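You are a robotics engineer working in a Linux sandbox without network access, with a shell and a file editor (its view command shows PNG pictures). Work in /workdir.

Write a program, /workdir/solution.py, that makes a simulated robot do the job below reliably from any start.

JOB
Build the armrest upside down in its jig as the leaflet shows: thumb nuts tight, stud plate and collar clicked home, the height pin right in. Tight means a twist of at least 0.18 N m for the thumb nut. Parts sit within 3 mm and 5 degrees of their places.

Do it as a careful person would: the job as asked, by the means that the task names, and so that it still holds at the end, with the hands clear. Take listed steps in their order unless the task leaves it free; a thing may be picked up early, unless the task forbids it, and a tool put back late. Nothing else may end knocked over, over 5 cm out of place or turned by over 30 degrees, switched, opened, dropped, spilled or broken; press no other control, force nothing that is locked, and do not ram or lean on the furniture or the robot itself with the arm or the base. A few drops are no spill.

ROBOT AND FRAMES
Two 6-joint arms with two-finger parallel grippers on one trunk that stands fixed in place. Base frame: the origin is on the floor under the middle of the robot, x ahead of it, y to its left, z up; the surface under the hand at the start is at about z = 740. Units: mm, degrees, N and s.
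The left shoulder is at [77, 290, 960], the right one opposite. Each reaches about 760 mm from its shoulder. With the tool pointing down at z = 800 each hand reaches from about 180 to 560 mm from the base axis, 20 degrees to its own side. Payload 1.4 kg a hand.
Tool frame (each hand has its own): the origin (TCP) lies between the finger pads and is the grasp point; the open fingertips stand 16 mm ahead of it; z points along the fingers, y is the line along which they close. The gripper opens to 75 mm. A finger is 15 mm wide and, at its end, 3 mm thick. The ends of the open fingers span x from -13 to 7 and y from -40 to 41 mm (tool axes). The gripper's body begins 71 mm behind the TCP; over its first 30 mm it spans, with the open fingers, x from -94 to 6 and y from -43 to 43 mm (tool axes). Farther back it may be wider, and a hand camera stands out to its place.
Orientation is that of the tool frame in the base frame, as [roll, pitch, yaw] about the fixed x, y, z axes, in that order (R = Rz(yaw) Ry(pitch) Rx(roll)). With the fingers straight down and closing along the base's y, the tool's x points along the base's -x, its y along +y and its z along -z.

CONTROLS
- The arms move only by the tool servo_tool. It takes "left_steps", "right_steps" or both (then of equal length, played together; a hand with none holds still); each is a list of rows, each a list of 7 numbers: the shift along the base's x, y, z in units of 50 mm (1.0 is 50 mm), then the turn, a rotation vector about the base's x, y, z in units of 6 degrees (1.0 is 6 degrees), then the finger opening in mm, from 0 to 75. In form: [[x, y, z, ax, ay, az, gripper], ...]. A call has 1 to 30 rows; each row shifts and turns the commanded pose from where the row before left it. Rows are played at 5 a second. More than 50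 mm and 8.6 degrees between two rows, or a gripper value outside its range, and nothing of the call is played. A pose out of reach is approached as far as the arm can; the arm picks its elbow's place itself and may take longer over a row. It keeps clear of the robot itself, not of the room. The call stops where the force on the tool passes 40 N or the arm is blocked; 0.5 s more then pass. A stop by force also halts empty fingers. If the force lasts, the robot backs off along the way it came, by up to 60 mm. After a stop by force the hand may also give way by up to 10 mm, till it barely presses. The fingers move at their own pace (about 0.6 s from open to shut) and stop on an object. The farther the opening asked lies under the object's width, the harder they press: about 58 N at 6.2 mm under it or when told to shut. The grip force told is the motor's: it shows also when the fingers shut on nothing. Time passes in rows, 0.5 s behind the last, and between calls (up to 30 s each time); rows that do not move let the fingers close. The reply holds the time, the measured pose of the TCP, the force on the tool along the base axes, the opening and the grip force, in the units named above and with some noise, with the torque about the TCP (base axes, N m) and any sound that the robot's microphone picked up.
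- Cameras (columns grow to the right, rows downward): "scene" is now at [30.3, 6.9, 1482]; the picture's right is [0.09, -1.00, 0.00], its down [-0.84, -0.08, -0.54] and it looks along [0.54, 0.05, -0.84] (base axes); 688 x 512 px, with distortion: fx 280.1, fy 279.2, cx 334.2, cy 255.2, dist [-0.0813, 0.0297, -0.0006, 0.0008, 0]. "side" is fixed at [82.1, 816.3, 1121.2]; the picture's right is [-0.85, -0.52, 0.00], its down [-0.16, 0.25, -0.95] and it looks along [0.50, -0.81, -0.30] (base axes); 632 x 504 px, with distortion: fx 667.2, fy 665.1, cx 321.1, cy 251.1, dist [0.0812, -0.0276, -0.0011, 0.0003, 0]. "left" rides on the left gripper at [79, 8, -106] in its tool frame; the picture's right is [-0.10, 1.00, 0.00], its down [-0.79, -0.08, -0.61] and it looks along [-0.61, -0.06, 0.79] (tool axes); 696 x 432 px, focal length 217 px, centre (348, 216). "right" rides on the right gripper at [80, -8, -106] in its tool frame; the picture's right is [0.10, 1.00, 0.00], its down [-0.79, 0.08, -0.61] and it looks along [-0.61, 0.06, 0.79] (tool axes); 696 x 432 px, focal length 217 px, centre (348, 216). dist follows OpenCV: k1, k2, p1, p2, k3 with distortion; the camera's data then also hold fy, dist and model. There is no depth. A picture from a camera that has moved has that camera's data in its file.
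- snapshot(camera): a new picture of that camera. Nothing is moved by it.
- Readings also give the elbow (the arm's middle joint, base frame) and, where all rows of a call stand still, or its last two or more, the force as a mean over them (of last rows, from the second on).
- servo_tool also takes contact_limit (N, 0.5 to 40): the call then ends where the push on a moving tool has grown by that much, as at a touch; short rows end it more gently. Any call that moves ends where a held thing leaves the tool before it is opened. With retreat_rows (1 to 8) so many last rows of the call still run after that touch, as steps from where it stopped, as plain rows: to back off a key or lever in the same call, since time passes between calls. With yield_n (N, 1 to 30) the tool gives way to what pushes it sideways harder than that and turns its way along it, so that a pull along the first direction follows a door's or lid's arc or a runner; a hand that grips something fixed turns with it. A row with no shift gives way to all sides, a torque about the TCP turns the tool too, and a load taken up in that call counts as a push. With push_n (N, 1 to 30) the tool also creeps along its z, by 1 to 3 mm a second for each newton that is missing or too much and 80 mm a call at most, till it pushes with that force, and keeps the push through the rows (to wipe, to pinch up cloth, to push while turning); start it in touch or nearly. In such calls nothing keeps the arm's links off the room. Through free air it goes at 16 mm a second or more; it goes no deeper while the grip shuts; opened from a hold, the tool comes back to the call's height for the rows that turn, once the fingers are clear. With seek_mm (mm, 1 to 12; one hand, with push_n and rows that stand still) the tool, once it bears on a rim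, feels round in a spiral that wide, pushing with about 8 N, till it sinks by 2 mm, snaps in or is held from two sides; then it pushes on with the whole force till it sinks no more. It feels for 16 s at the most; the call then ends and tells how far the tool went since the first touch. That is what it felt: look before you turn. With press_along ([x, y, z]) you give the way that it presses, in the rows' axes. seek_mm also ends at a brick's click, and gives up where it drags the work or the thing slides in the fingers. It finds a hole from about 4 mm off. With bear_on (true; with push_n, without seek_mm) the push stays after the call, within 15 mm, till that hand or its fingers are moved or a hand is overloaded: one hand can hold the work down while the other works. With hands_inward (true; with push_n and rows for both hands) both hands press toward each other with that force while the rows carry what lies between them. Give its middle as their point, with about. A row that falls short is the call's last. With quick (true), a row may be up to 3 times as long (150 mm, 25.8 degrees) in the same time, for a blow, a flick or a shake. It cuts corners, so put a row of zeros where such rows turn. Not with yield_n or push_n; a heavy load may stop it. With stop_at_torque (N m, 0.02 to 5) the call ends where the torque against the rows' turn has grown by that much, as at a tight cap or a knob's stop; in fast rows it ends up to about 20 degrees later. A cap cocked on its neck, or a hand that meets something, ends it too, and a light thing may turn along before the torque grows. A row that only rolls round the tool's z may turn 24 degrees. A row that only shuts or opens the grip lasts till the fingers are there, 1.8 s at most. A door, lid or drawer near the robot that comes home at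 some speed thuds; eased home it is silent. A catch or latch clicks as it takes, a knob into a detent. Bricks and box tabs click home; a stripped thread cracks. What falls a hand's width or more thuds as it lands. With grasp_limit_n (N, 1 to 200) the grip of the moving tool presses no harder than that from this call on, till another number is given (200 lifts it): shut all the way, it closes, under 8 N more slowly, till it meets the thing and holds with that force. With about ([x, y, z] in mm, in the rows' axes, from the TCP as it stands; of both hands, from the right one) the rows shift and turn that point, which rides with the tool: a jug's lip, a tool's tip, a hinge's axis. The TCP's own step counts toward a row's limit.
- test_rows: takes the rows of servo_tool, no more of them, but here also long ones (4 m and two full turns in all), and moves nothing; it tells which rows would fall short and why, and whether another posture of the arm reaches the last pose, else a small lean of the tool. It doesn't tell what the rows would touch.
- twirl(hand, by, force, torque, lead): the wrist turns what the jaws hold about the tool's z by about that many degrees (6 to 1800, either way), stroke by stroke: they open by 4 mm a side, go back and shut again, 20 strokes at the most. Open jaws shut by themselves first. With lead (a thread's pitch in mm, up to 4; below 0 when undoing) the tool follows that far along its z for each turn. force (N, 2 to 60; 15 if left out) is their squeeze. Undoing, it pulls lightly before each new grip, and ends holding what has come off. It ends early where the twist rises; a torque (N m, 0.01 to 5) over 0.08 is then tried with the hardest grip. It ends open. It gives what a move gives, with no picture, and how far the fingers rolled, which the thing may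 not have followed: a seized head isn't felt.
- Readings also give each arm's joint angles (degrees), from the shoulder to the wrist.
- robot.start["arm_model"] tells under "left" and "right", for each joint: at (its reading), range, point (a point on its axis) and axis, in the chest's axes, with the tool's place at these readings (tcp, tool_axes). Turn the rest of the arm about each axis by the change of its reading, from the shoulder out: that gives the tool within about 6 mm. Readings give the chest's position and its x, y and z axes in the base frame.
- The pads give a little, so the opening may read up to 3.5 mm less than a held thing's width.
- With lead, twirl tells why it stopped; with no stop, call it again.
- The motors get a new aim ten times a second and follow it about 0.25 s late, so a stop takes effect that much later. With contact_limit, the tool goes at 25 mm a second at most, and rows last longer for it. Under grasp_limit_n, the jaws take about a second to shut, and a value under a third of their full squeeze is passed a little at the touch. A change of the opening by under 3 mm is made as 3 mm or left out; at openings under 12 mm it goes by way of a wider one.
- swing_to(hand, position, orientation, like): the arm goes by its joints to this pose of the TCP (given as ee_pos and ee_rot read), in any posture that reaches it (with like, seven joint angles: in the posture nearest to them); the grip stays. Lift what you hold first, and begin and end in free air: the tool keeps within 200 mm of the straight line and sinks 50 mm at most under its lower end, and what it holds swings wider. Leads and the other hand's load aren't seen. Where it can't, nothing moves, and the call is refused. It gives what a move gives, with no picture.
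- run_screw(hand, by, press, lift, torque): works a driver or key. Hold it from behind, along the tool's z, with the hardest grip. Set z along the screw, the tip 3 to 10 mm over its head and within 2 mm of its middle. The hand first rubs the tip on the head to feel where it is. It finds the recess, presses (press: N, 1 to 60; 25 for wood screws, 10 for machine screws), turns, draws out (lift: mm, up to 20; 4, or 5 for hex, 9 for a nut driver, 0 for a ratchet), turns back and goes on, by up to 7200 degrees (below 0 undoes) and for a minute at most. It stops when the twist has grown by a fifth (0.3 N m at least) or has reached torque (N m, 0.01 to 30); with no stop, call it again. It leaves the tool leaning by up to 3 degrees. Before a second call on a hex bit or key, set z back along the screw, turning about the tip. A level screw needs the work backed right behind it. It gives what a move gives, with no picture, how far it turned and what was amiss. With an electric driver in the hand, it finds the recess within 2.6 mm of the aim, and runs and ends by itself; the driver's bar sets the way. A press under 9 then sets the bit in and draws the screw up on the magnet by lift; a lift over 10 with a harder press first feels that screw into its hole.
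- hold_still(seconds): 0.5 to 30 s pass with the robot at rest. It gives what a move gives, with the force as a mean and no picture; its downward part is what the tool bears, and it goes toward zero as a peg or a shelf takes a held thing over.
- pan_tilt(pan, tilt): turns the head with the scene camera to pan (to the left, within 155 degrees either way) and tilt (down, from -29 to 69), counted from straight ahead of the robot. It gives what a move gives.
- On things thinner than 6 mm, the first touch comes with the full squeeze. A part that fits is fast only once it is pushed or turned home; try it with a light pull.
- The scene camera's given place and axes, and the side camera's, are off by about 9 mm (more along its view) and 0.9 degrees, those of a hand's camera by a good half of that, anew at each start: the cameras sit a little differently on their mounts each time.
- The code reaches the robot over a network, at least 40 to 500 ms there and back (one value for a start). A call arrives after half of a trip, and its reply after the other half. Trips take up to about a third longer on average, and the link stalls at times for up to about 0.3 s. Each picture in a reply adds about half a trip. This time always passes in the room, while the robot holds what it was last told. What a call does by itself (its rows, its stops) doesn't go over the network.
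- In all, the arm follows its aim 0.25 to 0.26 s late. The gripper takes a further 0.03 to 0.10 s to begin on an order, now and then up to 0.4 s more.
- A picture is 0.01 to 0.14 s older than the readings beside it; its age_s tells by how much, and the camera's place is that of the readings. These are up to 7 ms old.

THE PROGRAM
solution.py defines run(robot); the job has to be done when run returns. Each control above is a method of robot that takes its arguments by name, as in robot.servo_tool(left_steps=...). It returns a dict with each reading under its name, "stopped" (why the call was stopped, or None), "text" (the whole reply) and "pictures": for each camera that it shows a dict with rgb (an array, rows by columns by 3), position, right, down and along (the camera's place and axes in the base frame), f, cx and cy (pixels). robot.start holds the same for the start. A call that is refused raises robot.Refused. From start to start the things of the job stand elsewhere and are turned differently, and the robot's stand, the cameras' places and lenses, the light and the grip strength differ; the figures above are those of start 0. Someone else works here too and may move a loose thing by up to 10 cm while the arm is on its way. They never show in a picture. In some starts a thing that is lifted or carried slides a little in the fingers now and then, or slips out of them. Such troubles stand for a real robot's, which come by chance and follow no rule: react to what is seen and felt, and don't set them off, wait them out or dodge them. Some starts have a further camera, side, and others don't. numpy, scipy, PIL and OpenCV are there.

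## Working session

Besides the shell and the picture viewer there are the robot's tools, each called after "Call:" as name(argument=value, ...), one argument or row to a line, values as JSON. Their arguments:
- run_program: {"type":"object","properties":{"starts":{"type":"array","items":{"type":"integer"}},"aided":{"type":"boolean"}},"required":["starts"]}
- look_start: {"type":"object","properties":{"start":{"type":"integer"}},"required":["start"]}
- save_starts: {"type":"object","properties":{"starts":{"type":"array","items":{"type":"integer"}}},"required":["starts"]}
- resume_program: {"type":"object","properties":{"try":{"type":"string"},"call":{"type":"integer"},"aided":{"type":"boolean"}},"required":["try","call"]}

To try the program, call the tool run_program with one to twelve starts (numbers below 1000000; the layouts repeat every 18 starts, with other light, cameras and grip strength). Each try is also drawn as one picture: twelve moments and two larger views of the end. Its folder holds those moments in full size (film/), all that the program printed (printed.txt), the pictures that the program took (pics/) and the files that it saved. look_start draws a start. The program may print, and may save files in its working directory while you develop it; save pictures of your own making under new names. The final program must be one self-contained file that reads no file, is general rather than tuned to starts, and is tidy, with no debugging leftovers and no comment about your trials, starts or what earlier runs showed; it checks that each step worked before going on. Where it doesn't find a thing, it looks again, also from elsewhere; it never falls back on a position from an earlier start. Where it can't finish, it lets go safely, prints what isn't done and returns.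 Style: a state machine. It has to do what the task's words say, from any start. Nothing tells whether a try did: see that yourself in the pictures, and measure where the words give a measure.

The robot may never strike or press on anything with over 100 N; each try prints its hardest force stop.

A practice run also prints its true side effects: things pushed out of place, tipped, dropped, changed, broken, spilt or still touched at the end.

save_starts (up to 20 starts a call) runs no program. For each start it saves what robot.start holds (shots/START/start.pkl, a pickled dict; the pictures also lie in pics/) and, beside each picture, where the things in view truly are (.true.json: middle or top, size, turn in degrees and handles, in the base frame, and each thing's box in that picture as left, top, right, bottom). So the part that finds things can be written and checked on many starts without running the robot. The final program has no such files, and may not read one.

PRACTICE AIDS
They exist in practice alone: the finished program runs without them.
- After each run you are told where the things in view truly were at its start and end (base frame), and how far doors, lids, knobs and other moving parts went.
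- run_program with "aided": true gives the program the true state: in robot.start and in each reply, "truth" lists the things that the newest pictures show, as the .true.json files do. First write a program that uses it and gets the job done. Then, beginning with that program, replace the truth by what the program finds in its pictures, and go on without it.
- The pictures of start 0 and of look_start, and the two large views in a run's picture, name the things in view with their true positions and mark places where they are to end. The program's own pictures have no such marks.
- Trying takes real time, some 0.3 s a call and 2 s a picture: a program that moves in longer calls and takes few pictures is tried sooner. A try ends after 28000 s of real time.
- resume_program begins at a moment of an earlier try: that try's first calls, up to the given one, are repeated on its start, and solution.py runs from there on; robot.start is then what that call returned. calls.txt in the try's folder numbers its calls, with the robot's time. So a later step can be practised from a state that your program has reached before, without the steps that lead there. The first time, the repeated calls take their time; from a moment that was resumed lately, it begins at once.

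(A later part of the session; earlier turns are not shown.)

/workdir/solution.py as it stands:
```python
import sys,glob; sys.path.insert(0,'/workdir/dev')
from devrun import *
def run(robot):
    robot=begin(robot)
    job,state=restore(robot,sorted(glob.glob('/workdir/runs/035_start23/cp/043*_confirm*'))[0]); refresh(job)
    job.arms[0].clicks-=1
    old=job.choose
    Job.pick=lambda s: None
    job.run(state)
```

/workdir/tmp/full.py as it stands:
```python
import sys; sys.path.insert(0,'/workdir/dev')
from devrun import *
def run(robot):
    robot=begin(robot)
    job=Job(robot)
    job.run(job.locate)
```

Call:
resume_program(
  try="035_start23",
  call=431,
  aided=true,
)

```text
start 23: the program ran to its end; ended at 1249 s after 233 calls; force stops 0; side effects: none; picture: runs/038_start23/film.png
truly, at the start (base frame, mm): arm pad middle [634.0, 40.0, 753.0], turned -97.0 degrees; glide strip middle [608.0, 325.0, 760.0], turned -91.0 degrees; arm column middle [532.0, 324.0, 796.0], turned -97.0 degrees; spacer middle [477.0, -157.0, 752.0], turned 168.0 degrees; slide liner middle [520.0, -198.0, 760.0], turned -30.0 degrees; spacer middle [544.0, -236.0, 752.0], turned -93.0 degrees; slide liner middle [592.0, -323.0, 768.0], turned 76.0 degrees; seat bracket middle [613.0, -131.0, 760.0], turned 75.0 degrees; height pin middle [593.0, -225.0, 770.0], turned -90.0 degrees; stud plate middle [436.0, 330.0, 772.0], turned -91.0 degrees; thumb nut middle [413.0, -265.0, 760.0], turned -90.0 degrees; thumb nut middle [413.0, -325.0, 760.0], turned -90.0 degrees; column collar middle [487.0, -233.0, 759.0], turned -105.0 degrees
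truly, at the end (base frame, mm): arm pad middle [508.0, 49.0, 765.0], turned -91.0 degrees; glide strip middle [508.0, 48.0, 792.0], turned 89.0 degrees; arm column middle [508.0, 48.0, 844.0], turned -90.0 degrees; spacer middle [508.0, 115.0, 806.0], turned 170.0 degrees; slide liner middle [520.0, -198.0, 760.0], turned -30.0 degrees; spacer middle [507.0, -17.0, 806.0], turned 10.0 degrees; slide liner middle [592.0, -323.0, 768.0], turned 76.0 degrees; seat bracket middle [256.0, -221.0, 759.0], turned 32.0 degrees; height pin middle [594.0, -225.0, 770.0], turned -90.0 degrees; stud plate middle [508.0, 49.0, 796.0], turned 89.0 degrees; thumb nut middle [509.0, 115.0, 822.0], turned -130.0 degrees; thumb nut middle [413.0, -325.0, 760.0], turned -90.0 degrees; column collar middle [487.0, -233.0, 759.0], turned -105.0 degrees; leaflet middle [809.0, 125.0, 873.0], turned -90.0 degrees; spring guide middle [543.0, 550.0, 756.0], turned -90.0 degrees
the thumb nut takes a twist of 0.43 N m
the thumb nut is in its place
```

```bash
cd /workdir; grep -E "heard|touch|STATE" runs/038_start23/log.txt | sed 's/  */ /g' | cut -c1-220 | tail -14; grep -c . runs/038_start23/calls.txt; tail -3 runs/038_start23/printed.txt
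```

```text
[ 432 870 1] == STATE tighten thumb nut
[ 651 1227 10] == STATE confirm thumb nut
[ 652 1227 11] == STATE choose thumb nut
[ 652 1227 11] == STATE relatch thumb nut
[ 652 1227 12] touch left [ -1. 65.23 110.21 -101.7 144.69 -6.74] 0.7071889527175999
[ 661 1244 12] servo l 13 [0. 0. 0. 0. 0. 0.] g 0.0 {'push_n': 28.0} -> [506. 115.4 842.9] F [-2.9 5.5 27.5] T [ 0.13 -0.02 0.06] gap 0.0 42.9 heard: snap
[ 664 1249 12] == STATE choose thumb nut
[ 664 1249 13] == STATE <lambda> thumb nut
[ 664 1249 13] == STATE end thumb nut
664
the thumb nut takes a twist of 0.43 N m
the thumb nut is in its place
```

```bash
cd /workdir && cp tmp/full.py solution.py; rm -rf runs/03[0-4]_start*/pics; df -h . | tail -1
```

```text
/dev/vda        252G   17G   66G  20% /
```

Call:
run_program(
  starts=[29,30,31,32,34,43,37,36],
  aided=true,
)

```text
start 29: the program ran to its end; ended at 2208 s after 1062 calls; force stops 0; side effects: none; picture: runs/039_start29/film.png
truly, at the start (base frame, mm): arm pad middle [317.0, 5.0, 753.0], turned -30.0 degrees; glide strip middle [608.0, 275.0, 760.0], turned -91.0 degrees; arm column middle [511.0, 267.0, 796.0], turned -91.0 degrees; spacer middle [460.0, -201.0, 752.0], turned -103.0 degrees; slide liner middle [588.0, -228.0, 768.0], turned -9.0 degrees; spacer middle [528.0, -266.0, 752.0], turned 164.0 degrees; slide liner middle [595.0, -329.0, 768.0], turned 146.0 degrees; seat bracket middle [523.0, -384.0, 762.0], turned 33.0 degrees; height pin middle [593.0, -275.0, 770.0], turned -90.0 degrees; stud plate middle [442.0, 275.0, 772.0], turned -94.0 degrees; thumb nut middle [413.0, -315.0, 760.0], turned -90.0 degrees; thumb nut middle [477.0, -260.0, 760.0], turned 79.0 degrees; column collar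 middle [475.0, -318.0, 759.0], turned 157.0 degrees
truly, at the end (base frame, mm): arm pad middle [509.0, 0.0, 765.0], turned -90.0 degrees; glide strip middle [508.0, 1.0, 792.0], turned -90.0 degrees; arm column middle [508.0, 1.0, 844.0], turned -90.0 degrees; spacer middle [508.0, 67.0, 806.0], turned -91.0 degrees; slide liner middle [508.0, 15.0, 882.0], turned 90.0 degrees; spacer middle [508.0, -65.0, 806.0], turned -8.0 degrees; slide liner middle [508.0, -13.0, 882.0], turned -90.0 degrees; seat bracket middle [548.0, 0.0, 869.0], turned -90.0 degrees; height pin middle [503.0, 1.0, 837.0], turned -90.0 degrees; stud plate middle [509.0, 0.0, 796.0], turned 90.0 degrees; thumb nut middle [508.0, -66.0, 822.0], turned 62.0 degrees; thumb nut middle [509.0, 66.0, 822.0], turned -2.0 degrees; column collar middle [508.0, 1.0, 895.0], turned 90.0 degrees; height lever middle [413.0, 595.0, 771.0], turned 180.0 degrees; lever paddle middle [473.0, 574.0, 768.0], turned 90.0 degrees; spring guide middle [543.0, 500.0, 756.0], turned -90.0 degrees
the arm pad is in its place
the stud plate is in its place
the glide strip is in its place
the arm column is in its place
the spacer is in its place
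the spacer is in its place
the thumb nut takes a twist of 0.45 N m
the thumb nut is in its place
the thumb nut takes a twist of 0.65 N m
the thumb nut is in its place
the slide liner is in its place
the slide liner is in its place
the column collar is in its place
the seat bracket is in its place
the height pin is in its place
the armrest is built

start 30: the program ran to its end; ended at 2314 s after 1282 calls; force stops 0; side effects: none; picture: runs/039_start30/film.png
truly, at the start (base frame, mm): arm pad middle [287.0, 6.0, 753.0], turned 36.0 degrees; glide strip middle [608.0, 325.0, 760.0], turned -91.0 degrees; arm column middle [524.0, 329.0, 796.0], turned -100.0 degrees; spacer middle [627.0, -181.0, 752.0], turned -68.0 degrees; slide liner middle [551.0, -160.0, 768.0], turned -8.0 degrees; spacer middle [494.0, -162.0, 752.0], turned -26.0 degrees; slide liner middle [430.0, -222.0, 768.0], turned -8.0 degrees; seat bracket middle [639.0, -302.0, 764.0], turned -172.0 degrees; height pin middle [593.0, -225.0, 770.0], turned -90.0 degrees; stud plate middle [447.0, 320.0, 772.0], turned -89.0 degrees; thumb nut middle [494.0, -213.0, 760.0], turned 91.0 degrees; thumb nut middle [413.0, -325.0, 760.0], turned -90.0 degrees; column collar middle [506.0, -313.0, 759.0], turned 95.0 degrees
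truly, at the end (base frame, mm): arm pad middle [508.0, 50.0, 765.0], turned 90.0 degrees; glide strip middle [509.0, 50.0, 792.0], turned 90.0 degrees; arm column middle [508.0, 50.0, 844.0], turned -90.0 degrees; spacer middle [508.0, -16.0, 806.0], turned 6.0 degrees; slide liner middle [508.0, 64.0, 882.0], turned 90.0 degrees; spacer middle [508.0, 116.0, 806.0], turned -24.0 degrees; slide liner middle [508.0, 35.0, 882.0], turned -90.0 degrees; seat bracket middle [548.0, 49.0, 869.0], turned -90.0 degrees; height pin middle [503.0, 50.0, 837.0], turned -90.0 degrees; stud plate middle [508.0, 50.0, 796.0], turned 90.0 degrees; thumb nut middle [508.0, 116.0, 822.0], turned 49.0 degrees; thumb nut middle [508.0, -16.0, 822.0], turned 87.0 degrees; column collar middle [508.0, 50.0, 895.0], turned 91.0 degrees; lever paddle middle [473.0, 624.0, 768.0], turned 90.0 degrees; height lever middle [413.0, 645.0, 771.0], turned 180.0 degrees; spring guide middle [543.0, 550.0, 756.0], turned -90.0 degrees
the arm pad is in its place
the stud plate is in its place
the glide strip is in its place
the arm column is in its place
the spacer is in its place
the spacer is in its place
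the thumb nut takes a twist of 0.50 N m
the thumb nut is in its place
the thumb nut takes a twist of 0.47 N m
the thumb nut is in its place
the slide liner is in its place
the slide liner does not find its seat
the slide liner is in its place
the column collar is in its place
the seat bracket is not where it was
the seat bracket is in its place
the height pin is in its place
the armrest is built

start 31: the program did not end by itself; ended at 103 s after 53 calls; force stops 0; side effects: none; picture: runs/039_start31/film.png
truly, at the start (base frame, mm): arm pad middle [612.0, -7.0, 753.0], turned -85.0 degrees; glide strip middle [608.0, 275.0, 760.0], turned -91.0 degrees; arm column middle [513.0, 273.0, 796.0], turned 96.0 degrees; spacer middle [535.0, -269.0, 752.0], turned -131.0 degrees; slide liner middle [562.0, -207.0, 768.0], turned 7.0 degrees; spacer middle [487.0, -227.0, 752.0], turned 1.0 degrees; slide liner middle [432.0, -218.0, 768.0], turned 88.0 degrees; seat bracket middle [655.0, -305.0, 767.0], turned -166.0 degrees; height pin middle [593.0, -275.0, 770.0], turned -90.0 degrees; stud plate middle [428.0, 273.0, 772.0], turned -90.0 degrees; thumb nut middle [413.0, -315.0, 760.0], turned -90.0 degrees; thumb nut middle [413.0, -375.0, 760.0], turned -90.0 degrees; column collar middle [494.0, -335.0, 759.0], turned -85.0 degrees; lever paddle middle [473.0, 574.0, 768.0], turned 90.0 degrees; height lever middle [413.0, 595.0, 771.0], turned 180.0 degrees; spring guide middle [543.0, 500.0, 756.0], turned -90.0 degrees
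truly, at the end (base frame, mm): arm pad middle [612.0, -7.0, 753.0], turned -85.0 degrees; glide strip middle [608.0, 275.0, 760.0], turned -91.0 degrees; arm column middle [513.0, 273.0, 796.0], turned 96.0 degrees; spacer middle [535.0, -269.0, 752.0], turned -131.0 degrees; slide liner middle [562.0, -207.0, 768.0], turned 7.0 degrees; spacer middle [487.0, -227.0, 752.0], turned 1.0 degrees; slide liner middle [432.0, -218.0, 768.0], turned 88.0 degrees; seat bracket middle [655.0, -305.0, 767.0], turned -166.0 degrees; height pin middle [593.0, -275.0, 770.0], turned -90.0 degrees; stud plate middle [428.0, 273.0, 772.0], turned -90.0 degrees; thumb nut middle [413.0, -315.0, 760.0], turned -90.0 degrees; thumb nut middle [413.0, -375.0, 760.0], turned -90.0 degrees; column collar middle [494.0, -335.0, 759.0], turned -85.0 degrees; leaflet middle [808.0, -1.0, 873.0], turned -93.0 degrees; spring guide middle [543.0, 500.0, 756.0], turned -90.0 degrees; knob cap middle [608.0, 540.0, 756.0], turned -90.0 degrees

start 32: the program ran to its end; ended at 3012 s after 1441 calls; force stops 1, the hardest at 40 N; side effects: none; picture: runs/039_start32/film.png
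truly, at the start (base frame, mm): arm pad middle [349.0, -16.0, 753.0], turned -88.0 degrees; glide strip middle [608.0, 275.0, 760.0], turned -91.0 degrees; arm column middle [511.0, 267.0, 796.0], turned 98.0 degrees; spacer middle [627.0, -344.0, 752.0], turned -172.0 degrees; slide liner middle [523.0, -201.0, 768.0], turned -41.0 degrees; spacer middle [474.0, -228.0, 752.0], turned 82.0 degrees; slide liner middle [595.0, -216.0, 768.0], turned -91.0 degrees; seat bracket middle [561.0, -368.0, 753.0], turned -1.0 degrees; height pin middle [593.0, -275.0, 770.0], turned -90.0 degrees; stud plate middle [429.0, 279.0, 772.0], turned -89.0 degrees; thumb nut middle [425.0, -241.0, 760.0], turned -142.0 degrees; thumb nut middle [413.0, -375.0, 760.0], turned -90.0 degrees; column collar middle [471.0, -309.0, 759.0], turned -93.0 degrees; lever paddle middle [473.0, 574.0, 768.0], turned 90.0 degrees; height lever middle [413.0, 595.0, 771.0], turned 180.0 degrees; spring guide middle [543.0, 500.0, 756.0], turned -90.0 degrees
truly, at the end (base frame, mm): arm pad middle [508.0, 0.0, 765.0], turned -90.0 degrees; glide strip middle [508.0, 0.0, 792.0], turned -90.0 degrees; arm column middle [508.0, 0.0, 844.0], turned 90.0 degrees; spacer middle [508.0, -66.0, 806.0], turned 128.0 degrees; slide liner middle [508.0, 15.0, 882.0], turned 90.0 degrees; spacer middle [507.0, 66.0, 806.0], turned 143.0 degrees; slide liner middle [508.0, -14.0, 882.0], turned -90.0 degrees; seat bracket middle [548.0, 0.0, 869.0], turned -90.0 degrees; height pin middle [503.0, 0.0, 837.0], turned -91.0 degrees; stud plate middle [508.0, 0.0, 796.0], turned -90.0 degrees; thumb nut middle [508.0, 66.0, 822.0], turned -147.0 degrees; thumb nut middle [508.0, -66.0, 822.0], turned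 62.0 degrees; column collar middle [508.0, 0.0, 895.0], turned -90.0 degrees; height lever middle [413.0, 595.0, 771.0], turned 180.0 degrees; lever paddle middle [473.0, 574.0, 768.0], turned 90.0 degrees; spring guide middle [543.0, 500.0, 756.0], turned -90.0 degrees
the arm pad is in its place
the stud plate is in its place
the glide strip is in its place
the arm column is in its place
the spacer is in its place
the spacer is not where it was
the spacer is not where it was
the spacer does not find its seat
the spacer has slipped out of the fingers
the spacer is in its place
the thumb nut takes a twist of 0.40 N m
the thumb nut is in its place
the right hand was stopped: stopped in row 5 (right hand): the force on the tool passed its limit at 40 N (the readings are from after the stop); the commanded pose is now the measured one
the right arm fell short
the right arm fell short
the thumb nut is not where it was
the thumb nut takes a twist of 0.67 N m
the thumb nut is in its place
the slide liner is in its place
the slide liner is not where it was
the slide liner is in its place
the column collar is in its place
the seat bracket is in its place
the height pin is in its place
the armrest is built

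start 34: the program ran to its end; ended at 2367 s after 1251 calls; force stops 0; side effects: none; picture: runs/039_start34/film.png
truly, at the start (base frame, mm): arm pad middle [314.0, -67.0, 753.0], turned -6.0 degrees; glide strip middle [608.0, 275.0, 760.0], turned -91.0 degrees; arm column middle [534.0, 274.0, 796.0], turned -85.0 degrees; spacer middle [445.0, -209.0, 752.0], turned 114.0 degrees; slide liner middle [513.0, -220.0, 768.0], turned 86.0 degrees; spacer middle [583.0, -226.0, 752.0], turned 5.0 degrees; slide liner middle [466.0, -268.0, 768.0], turned 169.0 degrees; seat bracket middle [639.0, -385.0, 747.0], turned 124.0 degrees; height pin middle [593.0, -275.0, 770.0], turned -90.0 degrees; stud plate middle [450.0, 268.0, 767.0], turned -98.0 degrees; thumb nut middle [413.0, -315.0, 760.0], turned -90.0 degrees; thumb nut middle [413.0, -375.0, 760.0], turned -90.0 degrees; column collar middle [465.0, -342.0, 759.0], turned -95.0 degrees
truly, at the end (base frame, mm): arm pad middle [508.0, 0.0, 765.0], turned -90.0 degrees; glide strip middle [509.0, 0.0, 792.0], turned -90.0 degrees; arm column middle [509.0, 0.0, 844.0], turned -90.0 degrees; spacer middle [508.0, 66.0, 806.0], turned 130.0 degrees; slide liner middle [509.0, 14.0, 882.0], turned 90.0 degrees; spacer middle [509.0, -67.0, 806.0], turned 31.0 degrees; slide liner middle [509.0, -15.0, 882.0], turned -90.0 degrees; seat bracket middle [549.0, -1.0, 869.0], turned -90.0 degrees; height pin middle [503.0, 0.0, 837.0], turned -90.0 degrees; stud plate middle [508.0, 0.0, 796.0], turned 90.0 degrees; thumb nut middle [508.0, -66.0, 822.0], turned -122.0 degrees; thumb nut middle [509.0, 66.0, 822.0], turned -165.0 degrees; column collar middle [509.0, 0.0,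 895.0], turned -89.0 degrees; height lever middle [413.0, 595.0, 771.0], turned 180.0 degrees; lever paddle middle [473.0, 574.0, 768.0], turned 90.0 degrees; spring guide middle [543.0, 500.0, 756.0], turned -90.0 degrees
the arm pad has slipped out of the fingers
the arm pad is in its place
the stud plate is not where it was
the stud plate is in its place
the glide strip has shifted in the fingers
the glide strip is in its place
the arm column is in its place
the spacer has shifted in the fingers
the spacer has shifted in the fingers
the spacer has shifted in the fingers
the spacer is in its place
the spacer is in its place
the thumb nut takes a twist of 0.44 N m
the thumb nut is in its place
the thumb nut takes a twist of 0.41 N m
the thumb nut is in its place
the slide liner is in its place
the slide liner is in its place
the column collar is in its place
the seat bracket has slipped out of the fingers
the seat bracket is in its place
the height pin is in its place
the armrest is built

start 43: the program ran to its end; ended at 2124 s after 1267 calls; force stops 0; side effects: none; picture: runs/039_start43/film.png
truly, at the start (base frame, mm): arm pad middle [335.0, -56.0, 753.0], turned 71.0 degrees; glide strip middle [608.0, 225.0, 760.0], turned -91.0 degrees; arm column middle [522.0, 225.0, 796.0], turned -92.0 degrees; spacer middle [664.0, -282.0, 749.0], turned -108.0 degrees; slide liner middle [414.0, -281.0, 768.0], turned -132.0 degrees; spacer middle [572.0, -245.0, 752.0], turned -29.0 degrees; slide liner middle [585.0, -373.0, 768.0], turned -86.0 degrees; seat bracket middle [684.0, -482.0, 767.0], turned 57.0 degrees; height pin middle [593.0, -325.0, 770.0], turned -90.0 degrees; stud plate middle [459.0, 214.0, 767.0], turned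 86.0 degrees; thumb nut middle [478.0, -267.0, 760.0], turned 48.0 degrees; thumb nut middle [422.0, -392.0, 760.0], turned 82.0 degrees; column collar middle [488.0, -376.0, 759.0], turned -66.0 degrees
truly, at the end (base frame, mm): arm pad middle [508.0, -49.0, 765.0], turned 90.0 degrees; glide strip middle [509.0, -50.0, 792.0], turned -90.0 degrees; arm column middle [509.0, -50.0, 844.0], turned -90.0 degrees; spacer middle [509.0, -116.0, 806.0], turned -37.0 degrees; slide liner middle [509.0, -36.0, 882.0], turned 90.0 degrees; spacer middle [509.0, 16.0, 806.0], turned 36.0 degrees; slide liner middle [509.0, -65.0, 882.0], turned -90.0 degrees; seat bracket middle [549.0, -50.0, 869.0], turned -90.0 degrees; height pin middle [504.0, -50.0, 837.0], turned -90.0 degrees; stud plate middle [508.0, -49.0, 796.0], turned -90.0 degrees; thumb nut middle [508.0, 17.0, 822.0], turned 65.0 degrees; thumb nut middle [508.0, -115.0, 822.0], turned 43.0 degrees; column collar middle [509.0, -50.0, 895.0], turned -90.0 degrees; height lever middle [413.0, 545.0, 771.0], turned 180.0 degrees; lever paddle middle [473.0, 524.0, 768.0], turned 90.0 degrees; spring guide middle [543.0, 450.0, 756.0], turned -90.0 degrees
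the arm pad is in its place
the stud plate is not where it was
the stud plate is in its place
the glide strip is in its place
the arm column is in its place
the spacer is in its place
the spacer is not where it was
the spacer is in its place
the thumb nut takes a twist of 0.39 N m
the thumb nut is in its place
the thumb nut takes a twist of 0.48 N m
the thumb nut is in its place
the slide liner is in its place
the slide liner is in its place
the column collar is in its place
the seat bracket is in its place
the height pin is in its place
the armrest is built

start 37: the program ran to its end; ended at 3477 s after 1564 calls; force stops 1, the hardest at 42 N; side effects: none; picture: runs/039_start37/film.png
truly, at the start (base frame, mm): arm pad middle [629.0, 59.0, 753.0], turned 93.0 degrees; glide strip middle [608.0, 325.0, 760.0], turned -91.0 degrees; arm column middle [533.0, 331.0, 796.0], turned -91.0 degrees; spacer middle [471.0, -146.0, 752.0], turned -44.0 degrees; slide liner middle [517.0, -199.0, 768.0], turned 23.0 degrees; spacer middle [518.0, -133.0, 752.0], turned -50.0 degrees; slide liner middle [616.0, -153.0, 768.0], turned -43.0 degrees; seat bracket middle [609.0, -336.0, 767.0], turned 115.0 degrees; height pin middle [593.0, -225.0, 770.0], turned -90.0 degrees; stud plate middle [417.0, 316.0, 767.0], turned -76.0 degrees; thumb nut middle [413.0, -265.0, 760.0], turned -90.0 degrees; thumb nut middle [413.0, -325.0, 760.0], turned -90.0 degrees; column collar middle [491.0, -288.0, 759.0], turned 70.0 degrees
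truly, at the end (base frame, mm): arm pad middle [533.0, 49.0, 793.0], turned 90.0 degrees; glide strip middle [558.0, 50.0, 785.0], turned -90.0 degrees; arm column middle [608.0, 49.0, 770.0], turned -90.0 degrees; spacer middle [572.0, 116.0, 781.0], turned -95.0 degrees; slide liner middle [645.0, 63.0, 759.0], turned 90.0 degrees; spacer middle [572.0, -16.0, 781.0], turned 88.0 degrees; slide liner middle [646.0, 35.0, 759.0], turned -90.0 degrees; seat bracket middle [609.0, -336.0, 767.0], turned 115.0 degrees; height pin middle [593.0, -225.0, 770.0], turned -90.0 degrees; stud plate middle [562.0, 49.0, 784.0], turned 90.0 degrees; thumb nut middle [587.0, 115.0, 777.0], turned -86.0 degrees; thumb nut middle [587.0, -17.0, 777.0], turned -80.0 degrees; column collar middle [484.0, 47.0, 763.0], turned -84.0 degrees; spring guide middle [543.0, 550.0, 756.0], turned -90.0 degrees; tilt spring middle [543.0, 630.0, 768.0], turned -90.0 degrees
the arm pad is in its place
the stud plate is not where it was
the stud plate is in its place
the glide strip is in its place
the arm column is in its place
the spacer has shifted in the fingers
the spacer has shifted in the fingers
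the spacer has shifted in the fingers
the spacer has shifted in the fingers
the spacer is in its place
the spacer is in its place
the thumb nut takes a twist of 0.39 N m
the thumb nut is in its place
the thumb nut takes a twist of 0.42 N m
the thumb nut is in its place
the slide liner is in its place
the slide liner is in its place
the column collar is not where it was
the column collar does not find its seat
the column collar is not where it was
the column collar is not where it was
the column collar is not where it was
the column collar is not where it was
the column collar is not where it was
not done: column collar, seat bracket, height pin

start 36: the program ran to its end; ended at 718 s after 350 calls; force stops 0; side effects: none; picture: runs/039_start36/film.png
truly, at the start (base frame, mm): arm pad middle [615.0, 75.0, 753.0], turned 73.0 degrees; glide strip middle [608.0, 325.0, 760.0], turned -91.0 degrees; arm column middle [517.0, 351.0, 796.0], turned -119.0 degrees; spacer middle [582.0, -268.0, 752.0], turned -125.0 degrees; slide liner middle [396.0, -79.0, 760.0], turned -33.0 degrees; spacer middle [620.0, -169.0, 752.0], turned -123.0 degrees; slide liner middle [547.0, -176.0, 768.0], turned -26.0 degrees; seat bracket middle [551.0, -325.0, 767.0], turned -8.0 degrees; height pin middle [593.0, -225.0, 770.0], turned -90.0 degrees; stud plate middle [417.0, 357.0, 767.0], turned -94.0 degrees; thumb nut middle [453.0, -124.0, 761.0], turned -2.0 degrees; thumb nut middle [413.0, -325.0, 760.0], turned -90.0 degrees; column collar middle [465.0, -278.0, 759.0], turned -89.0 degrees
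truly, at the end (base frame, mm): arm pad middle [508.0, 50.0, 765.0], turned 90.0 degrees; glide strip middle [508.0, 50.0, 792.0], turned 90.0 degrees; arm column middle [509.0, 50.0, 844.0], turned -90.0 degrees; spacer middle [582.0, -268.0, 752.0], turned -125.0 degrees; slide liner middle [396.0, -79.0, 760.0], turned -33.0 degrees; spacer middle [702.0, 1.0, 744.0], turned 127.0 degrees; slide liner middle [531.0, -156.0, 768.0], turned -40.0 degrees; seat bracket middle [551.0, -325.0, 767.0], turned -8.0 degrees; height pin middle [597.0, -225.0, 770.0], turned -88.0 degrees; stud plate middle [508.0, 50.0, 796.0], turned 90.0 degrees; thumb nut middle [453.0, -124.0, 761.0], turned -2.0 degrees; thumb nut middle [413.0, -325.0, 760.0], turned -90.0 degrees; column collar middle [465.0, -278.0, 759.0], turned -89.0 degrees; lever paddle middle [473.0, 624.0, 768.0], turned 90.0 degrees; height lever middle [413.0, 645.0, 771.0], turned 180.0 degrees; spring guide middle [543.0, 550.0, 756.0], turned -90.0 degrees
the arm pad is in its place
the stud plate is in its place
the glide strip has slipped out of the fingers
the glide strip is in its place
the arm column is in its place
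the slide liner is not where it was
the right arm does not reach that far
the right arm does not reach that far
the right arm does not reach that far
the right arm does not reach that far
the right arm does not reach that far
the right arm does not reach that far
the right arm does not reach that far
the right arm does not reach that far
the right arm does not reach that far
the right arm does not reach that far
the right arm does not reach that far
the right arm does not reach that far
the right arm does not reach that far
not done: spacer, spacer, thumb nut, thumb nut, slide liner, slide liner, column collar, seat bracket, height pin
```

```bash
cd /workdir; tail -5 runs/039_start31/log.txt | cut -c1-200; cat runs/039_start31/printed.txt | tail -5; ls runs/039_start31; dmesg 2>/dev/null | tail -5; cat /sys/fs/cgroup/memory.events 2>/dev/null; cat /sys/fs/cgroup/memory.max /sys/fs/cgroup/memory.peak 2>/dev/null; for s in 29 30 31 32 34 43 37 36; do echo $s $(stat -c '%w' runs/039_start$s/log.txt | cut -c12-19) $(stat -c '%y' runs/039_start$s/log.txt | cut -c12-19); done
```

```text
[  53    103    21] find thumb nut 15.0 [ -94.93 -375.15    7.81    0.06   -0.    -31.18]
[  53    103    22] find height pin 16.2 [ 109.86 -274.57   30.25  126.51   -2.92 -125.87]
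[  53    103    25] find slide liner 22.1 [  39.94 -208.33    8.04   -0.13   -0.13    6.72]
[  53    103    27] find slide liner 20.8 [ -76.25 -231.78    7.94   -0.09   -0.04   88.12]
[  53    103    29] find column collar 30.6 [ -13.49 -334.59    8.17    0.19   -0.07   95.19]
calls.txt
cp
film
film.png
log.txt
pics
printed.txt
raw.txt
solution.py
views
29 11:15:36 12:08:00
30 11:15:21 12:15:23
31 11:15:20 11:17:58
32 11:15:35 12:27:17
34 11:15:36 12:13:59
43 11:15:21 12:05:36
37 11:15:33 12:30:12
36 11:15:20 11:31:40
```

```bash
cd /workdir && sed -n '1,/    def find(self/p' src/62_detect.py
```

```text
# ---------------------------------------------------------------- finding parts in pictures

class Aspects:
    """A few edge samples of a shape for each direction from which it may be seen."""

    WAYS = unit(np.c_[np.sqrt(1 - np.linspace(-0.995, 0.995, 140)[:, None] ** 2)
                      * rot(Z, np.arange(140) * 137.508)[:, :2, 0], np.linspace(-0.995, 0.995, 140)])
    known = {}

    def __init__(self, shape, count=48):
        picks, self.lengths = [], np.zeros(len(self.WAYS))
        for k, way in enumerate(self.WAYS):
            eye = shape.centre + max(260, 3 * shape.radius) * way
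            index = shape.facing(eye)
            index = index[~shape.hides(shape.points[index], eye)]
            outer = (shape.side_a[index] @ way) * (shape.side_b[index] @ way) < 0
            drawn = np.cumsum(shape.length[index] * np.linalg.norm(np.cross(shape.tangent[index], way), axis=1) * (1 + outer) / 2)
            picks.append(index[np.searchsorted(drawn, (np.arange(count) + 0.5) / count * drawn[-1])])
            self.lengths[k] = drawn[-1]
        self.points = np.swapaxes(shape.points[picks], 1, 2).astype(np.float32)
        self.tangents = np.swapaxes(shape.tangent[picks], 1, 2).astype(np.float32)

    @classmethod
    def of(cls, shape):
        if shape not in cls.known:
            cls.known[shape] = cls(shape)
        return cls.known[shape]


def silhouette(view, bodies):
    """The pixels that some bodies cover."""
    mask, back = np.zeros(view.size[::-1], np.uint8), inv(view.pose)
    for body in bodies:
        for solid in body.shape.solids:
            seen = carry(back @ body.pose, solid.points)
            if seen[:, 2].min() < 15 < seen[:, 2].max():
                front, behind = seen[seen[:, 2] > 15], seen[seen[:, 2] <= 15, None]
                cuts = behind + (front - behind) * (15 - behind[..., 2:]) / (front - behind)[..., 2:]
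                seen = np.vstack([front, cuts.reshape(-1, 3)])
            if seen[:, 2].max() > 15:
                cv2.fillConvexPoly(mask, cv2.convexHull(np.rint(view.pixels(seen)).astype(np.int32)), 1)
    return mask


def materials_in(view):
    """For each material the pixels that may show it, judged against the colour of the boards."""
    colour = log_colour(view.smooth)
    wood = silhouette(view, [body for body in view.bodies if body.shape is BENCH]) > silhouette(
        view, [body for body in view.bodies if body.shape not in (BENCH, RESTS, STAND)])
    usual = np.median(colour[wood], 0) if wood.sum() > 1500 else np.median(colour[:150], (0, 1)) + [0.05, -0.15, -0.3]
    red, green, blue = np.moveaxis(colour - usual, 2, 0)
    light, warmth, tint = (red + green + blue) / 3, red - blue, green - (red + blue) / 2
    neutral = (warmth > -0.6) & (np.abs(tint) < 0.2)
    return {"blue": warmth < -0.6, "red": (warmth > 0.3) & (tint < -0.22), "yellow": (warmth > 0.45) & (tint > 0.14),
            "black": neutral & (light < -0.5) & (warmth < 0.05), "white": neutral & (warmth < -0.08) & (light > -0.5),
            "grey": neutral & (warmth < -0.18), "metal": neutral & (warmth < -0.06)}


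class Evidence:
    """Maps of one picture that tell quickly how well a part would fit at many poses."""

    BINS, WIDTHS = 8, (3.0, 1.3)

    def __init__(self, view):
        self.view, self.back = view, inv(view.pose)
        grey = view.smooth.mean(2, keepdims=True)
        mixed = np.concatenate([grey, 0.8 * (view.smooth - grey)], 2)
        du, dv = (cv2.Sobel(mixed, -1, *order, scale=1 / 8) for order in ((1, 0), (0, 1)))
        uu, vv, uv = (cv2.GaussianBlur(np.sum(a * b, 2), (0, 0), 0.6) for a, b in ((du, du), (dv, dv), (du, dv)))
        slope, angle = np.hypot(uu - vv, 2 * uv) ** 0.5, np.arctan2(2 * uv, uu - vv) / 2
        pixels = np.dstack(np.meshgrid(*map(np.arange, view.size))).astype(np.float32)
        step = np.dstack([np.cos(angle), np.sin(angle)])
        ridge = slope >= np.maximum(*(cv2.remap(slope, pixels + k * step, None, cv2.INTER_LINEAR) for k in (1, -1)))
        ratio = (slope / (1 + 0.02 * cv2.erode(grey, np.ones((3, 3))))) ** 2
        strength = ridge * ratio / (ratio + 3)
        for body in view.bodies:
            if body.shape is BENCH:
                for u, v in np.rint(view.project(BENCH.points[view.outline(body, 1.0)[0]])).astype(int):
                    strength[v - 1:v + 2, u - 1:u + 2] *= 0.5
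        self.edges = np.zeros((len(self.WIDTHS), self.BINS) + slope.shape, np.int8)
        for k in range(self.BINS):
            along = (strength * np.maximum(np.cos(2 * (angle - np.pi * k / self.BINS)), 0) ** 2).astype(np.float32)
            for level, width in enumerate(self.WIDTHS):
                near = np.minimum(cv2.GaussianBlur(along, (0, 0), width) * width * 2.5, 1)
                self.edges[level, k] = 100 * (near - 0.7 * cv2.blur(near, (25, 25)) - 0.1)
        self.busy = np.minimum(cv2.GaussianBlur((strength ** 2).astype(np.float32), (0, 0), 1.8) * 4.5, 1)
        self.busy = np.rint(100 * (self.busy - 0.4 * cv2.blur(self.busy, (25, 25)))).astype(np.int8)
        self.materials = materials_in(view)
        self.beside = {name: cv2.dilate(shown.astype(np.uint8), np.ones((5, 5))) > 0 for name, shown in self.materials.items()}
        self.open = np.zeros(slope.shape, bool)
        self.open[2:-2, 2:-2] = True
        self.cover([body for body in view.bodies if body.shape not in (BENCH, RESTS, STAND)])

    def cover(self, bodies):
        """Leaves out what these bodies explain."""
        self.open &= cv2.dilate(silhouette(self.view, bodies), np.ones((5, 5))) == 0
        self.edges *= self.open

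    def index(self, seen):
        """Flat pixel numbers of points (n, 3, m) in the camera's axes."""
        view, depth = self.view, np.maximum(seen[:, 2], 1)
        u, v = (np.clip(seen[:, k] / depth * np.float32(view.focal[k]) + np.float32(view.middle[k] + 0.5), 0, view.size[k] - 1)
                .astype(np.int32) for k in (0, 1))
        return v * np.int32(view.size[0]) + u

    def score(self, shape, poses, level, material=None):
        """Pixels of outline that lie on edges, less those that do not."""
        aspects, score = Aspects.of(shape), np.zeros(len(poses))
        middles = carry(self.back, poses[:, :3, :3] @ shape.centre + poses[:, :3, 3])
        scale = self.view.focal[0] / np.linalg.norm(middles, axis=1)
        some = np.flatnonzero((middles[:, 2] > 30) & (scale * shape.radius ** 0.25 > 0.9)
                              & self.view.inside(self.view.pixels(middles), -shape.radius / 2))
        local = (self.back @ poses[some]).astype(np.float32)
        turn = local[:, :3, :3]
        way = np.argmax(-np.einsum("nk,nkj->nj", middles[some], turn) @ aspects.WAYS.T, 1)
        seen = turn @ aspects.points[way] + local[:, :3, 3:]
        along = turn @ aspects.tangents[way]
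        du, dv = (along[:, k] * seen[:, 2] - along[:, 2] * seen[:, k] for k in (0, 1))
        bins = np.rint(np.arctan2(du, -dv) * np.float32(self.BINS / np.pi)).astype(np.int32) % self.BINS
        pixels = self.index(seen)
        votes = self.edges[level].take(bins * self.open.size + pixels)
        if material:
            votes = np.where(self.beside[material].take(pixels), votes, np.minimum(votes, votes // 4))
        score[some] = votes.mean(1) / 100 * aspects.lengths[way] * np.minimum(scale[some], 1.3)
        return score


def evolve(poses, rate, shape, dice, rounds=((6, 0), (4, 0), (3, 0), (2, 0), (1.5, 1), (1, 1)), keep=120, young=10):
    """Improves the best of many poses by random changes; returns unlike ones, the best first."""
    marks = shape.centre + 0.6 * shape.radius * np.eye(3)
    for mm, level in rounds:
        score = rate(poses, level)
        order = np.argsort(-score)[:40 * keep]
        order = order[thinned(carry(poses[order], marks).reshape(-1, 9), 3 * mm + 0.3 * shape.radius)[:keep]]
        best = poses[order]
        count = (young * 3 / (1 + 6 * np.arange(len(best)) / keep)).astype(int)
        middles = np.repeat(best @ shift(*shape.centre), count, 0)
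        twists = dice.standard_normal((len(middles), 6)) * mm * dice.uniform(0.3, 1, (len(middles), 1))
        twists[:, 3:] *= 70 / shape.radius
        twists[::2, 2:5] = 0
        places = frame(place=middles[:, :3, 3])
        poses = np.concatenate([best, places @ from_twist(twists) @ inv(places) @ middles @ shift(*-shape.centre)])
    score = rate(poses, rounds[-1][1])
    order = np.argsort(-score)
    return poses[order], score[order]


def lying_turns(kind, dice):
    """Sets of turns in which a part may lie: on each of its rests, level or leaning, facing every way."""
    step = min(230 / kind.shape.radius, 15)
    for down in kind.rests:
        upright = abs(down[2]) > 0.99
        yaws = np.arange(0, 360 / (len(kind.symmetries) if upright else 1), step)
        level = rot(Z, yaws) @ turn_onto(down, -Z)
        yield level
        for lean in (4, 8, 12, 16, 22) if kind is BRACKET else (400 / kind.shape.radius,):
            yaws = dice.uniform(0, 360, max(len(level), 24))
            leans = from_twist(dice.normal(size=(len(yaws), 6)) * [0, 0, 0, lean, lean, 0])[:, :3, :3]
            yield leans @ rot(Z, yaws) @ level[0]


class Finder:
    """Finds parts in a set of pictures of some stretch of the bench."""

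    CELL, LAYERS = 4.0, 20

    def __init__(self, views, spots, dice, floors=()):
        self.views, self.dice, self.floors = views, dice, (0, BOARD) + tuple(floors)
        self.maps = [Evidence(view) for view in views]
        self.low = spots.min(0)[:2] - 110
        xs, ys = (np.arange(a, b + 110, self.CELL) for a, b in zip(self.low, spots.max(0)))
        self.cells = (len(xs), len(ys), self.LAYERS)
        voxels = grid(xs, ys, np.arange(self.LAYERS) * self.CELL).astype(np.float32)
        self.ground = np.zeros(self.cells[:2], np.uint8)
        self.ground[tuple(np.rint((spots[:, :2] - self.low) / self.CELL).astype(int).T)] = 1
        self.ground = cv2.dilate(self.ground, np.ones((9, 9))) > 0
        self.sights = []
        for evidence in self.maps:
            seen = voxels @ evidence.back[:3, :3].T.astype(np.float32) + evidence.back[:3, 3].astype(np.float32)
            near = np.flatnonzero((seen[:, 2] > 30) & (np.einsum("nk,nk->n", seen, seen) < 430 ** 2))
            pixels = evidence.index(seen[near].T[None])[0]
            shown = evidence.open.ravel()[pixels]
            self.sights.append((near[shown].astype(np.int32), pixels[shown]))

    def edges_in_space(self, material):
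        """For each cell of space, how well the pictures agree on an edge of this material."""
        total, count = np.zeros((2, np.prod(self.cells)), np.float32)
        for evidence, (cells, pixels) in zip(self.maps, self.sights):
            total[cells] += (evidence.busy * evidence.beside[material] * evidence.open).take(pixels)
            count[cells] += evidence.open.take(pixels)
        volume = (total / (count + 1)).reshape(self.cells)
        volume[..., -1] = 0
        return volume

    def guesses(self, kind):
        """Poses on the table or a board at which many of the part's edges meet edges in space."""
        shape, volume = kind.shape, self.edges_in_space(kind.material)
        most = cv2.blur(volume.max(2), (max(3, int(shape.radius / 5)),) * 2) * self.ground
        cells = np.c_[np.unravel_index(np.argsort(-most.ravel())[:min(8000, self.ground.sum())], most.shape)]
        volume = np.pad(volume, ((32, 32), (32, 32), (0, 0)))
        strides = np.array(volume.strides) // volume.itemsize
        numbers, aspects, poses = (cells + 32) @ strides[:2], Aspects.of(shape), []
        for turns in lying_turns(kind, self.dice):
            each = min(4 + 1500 // len(turns), len(cells) - 1)
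            for turn, bottom in zip(turns, lowest(shape, turns)):
                points = aspects.points[np.argmax(aspects.WAYS @ turn[2]), :, ::2].T @ turn.T
                for height in self.floors + (2 * BOARD,) * (kind in (STRIP, PIN)):
                    origin = np.r_[-(turn @ shape.centre)[:2], height - bottom]
                    steps = np.rint((points + origin) / self.CELL).astype(int)
                    steps[:, 2] = np.clip(steps[:, 2], 0, self.LAYERS - 1)
                    best = np.argpartition(-volume.take(numbers + (steps @ strides)[:, None]).sum(0), each)[:each]
                    poses.append(frame(turn, np.c_[self.low + self.CELL * cells[best], np.zeros(each)] + origin))
        return np.concatenate(poses)

    def likeness(self, part):
        """The share of the part's pixels that have its colour."""
        right = total = 0
        for evidence in self.maps:
            covered = (silhouette(evidence.view, [part.body]) > 0) & evidence.open
            right, total = right + np.sum(evidence.materials[part.kind.material] & covered), total + covered.sum()
        return right / max(total, 1)

    def judge(self, part, pose, cov):
        """Fits the part from a pose; gives the merit of the result, and the result."""
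        part.put(pose, cov)
        views = [copy.copy(view) for view in self.views]
        for view in views:
            view.bodies = view.bodies + [part.body]
        fit = Fit(views, [part.node]).settle()
        shown, share = support(views, part.body)
        merit = (share - 0.3) * np.sqrt(shown) if share > 0.42 and self.likeness(part) > 0.35 else 0
        return merit, part.pose, fit.cov + spread(0.3, 0.3)

    def find(self, part, least, hints=()):
```

```bash
cd /workdir && wc -l src/*.py && ls runs | tail -20
```

```text
    12 src/00_head.py
   259 src/10_geometry.py
    85 src/15_kinematics.py
   258 src/20_models.py
   291 src/30_vision.py
   132 src/40_world.py
   492 src/50_arm.py
    61 src/60_survey.py
   259 src/62_detect.py
    98 src/68_seats.py
   311 src/70_plan.py
   580 src/75_skills.py
   375 src/80_job.py
  3213 total
035_start35
035_start38
035_start42
035_start44
036_start42
037_start19
037_start21
037_start22
037_start25
037_start27
037_start28
038_start23
039_start29
039_start30
039_start31
039_start32
039_start34
039_start36
039_start37
039_start43
```

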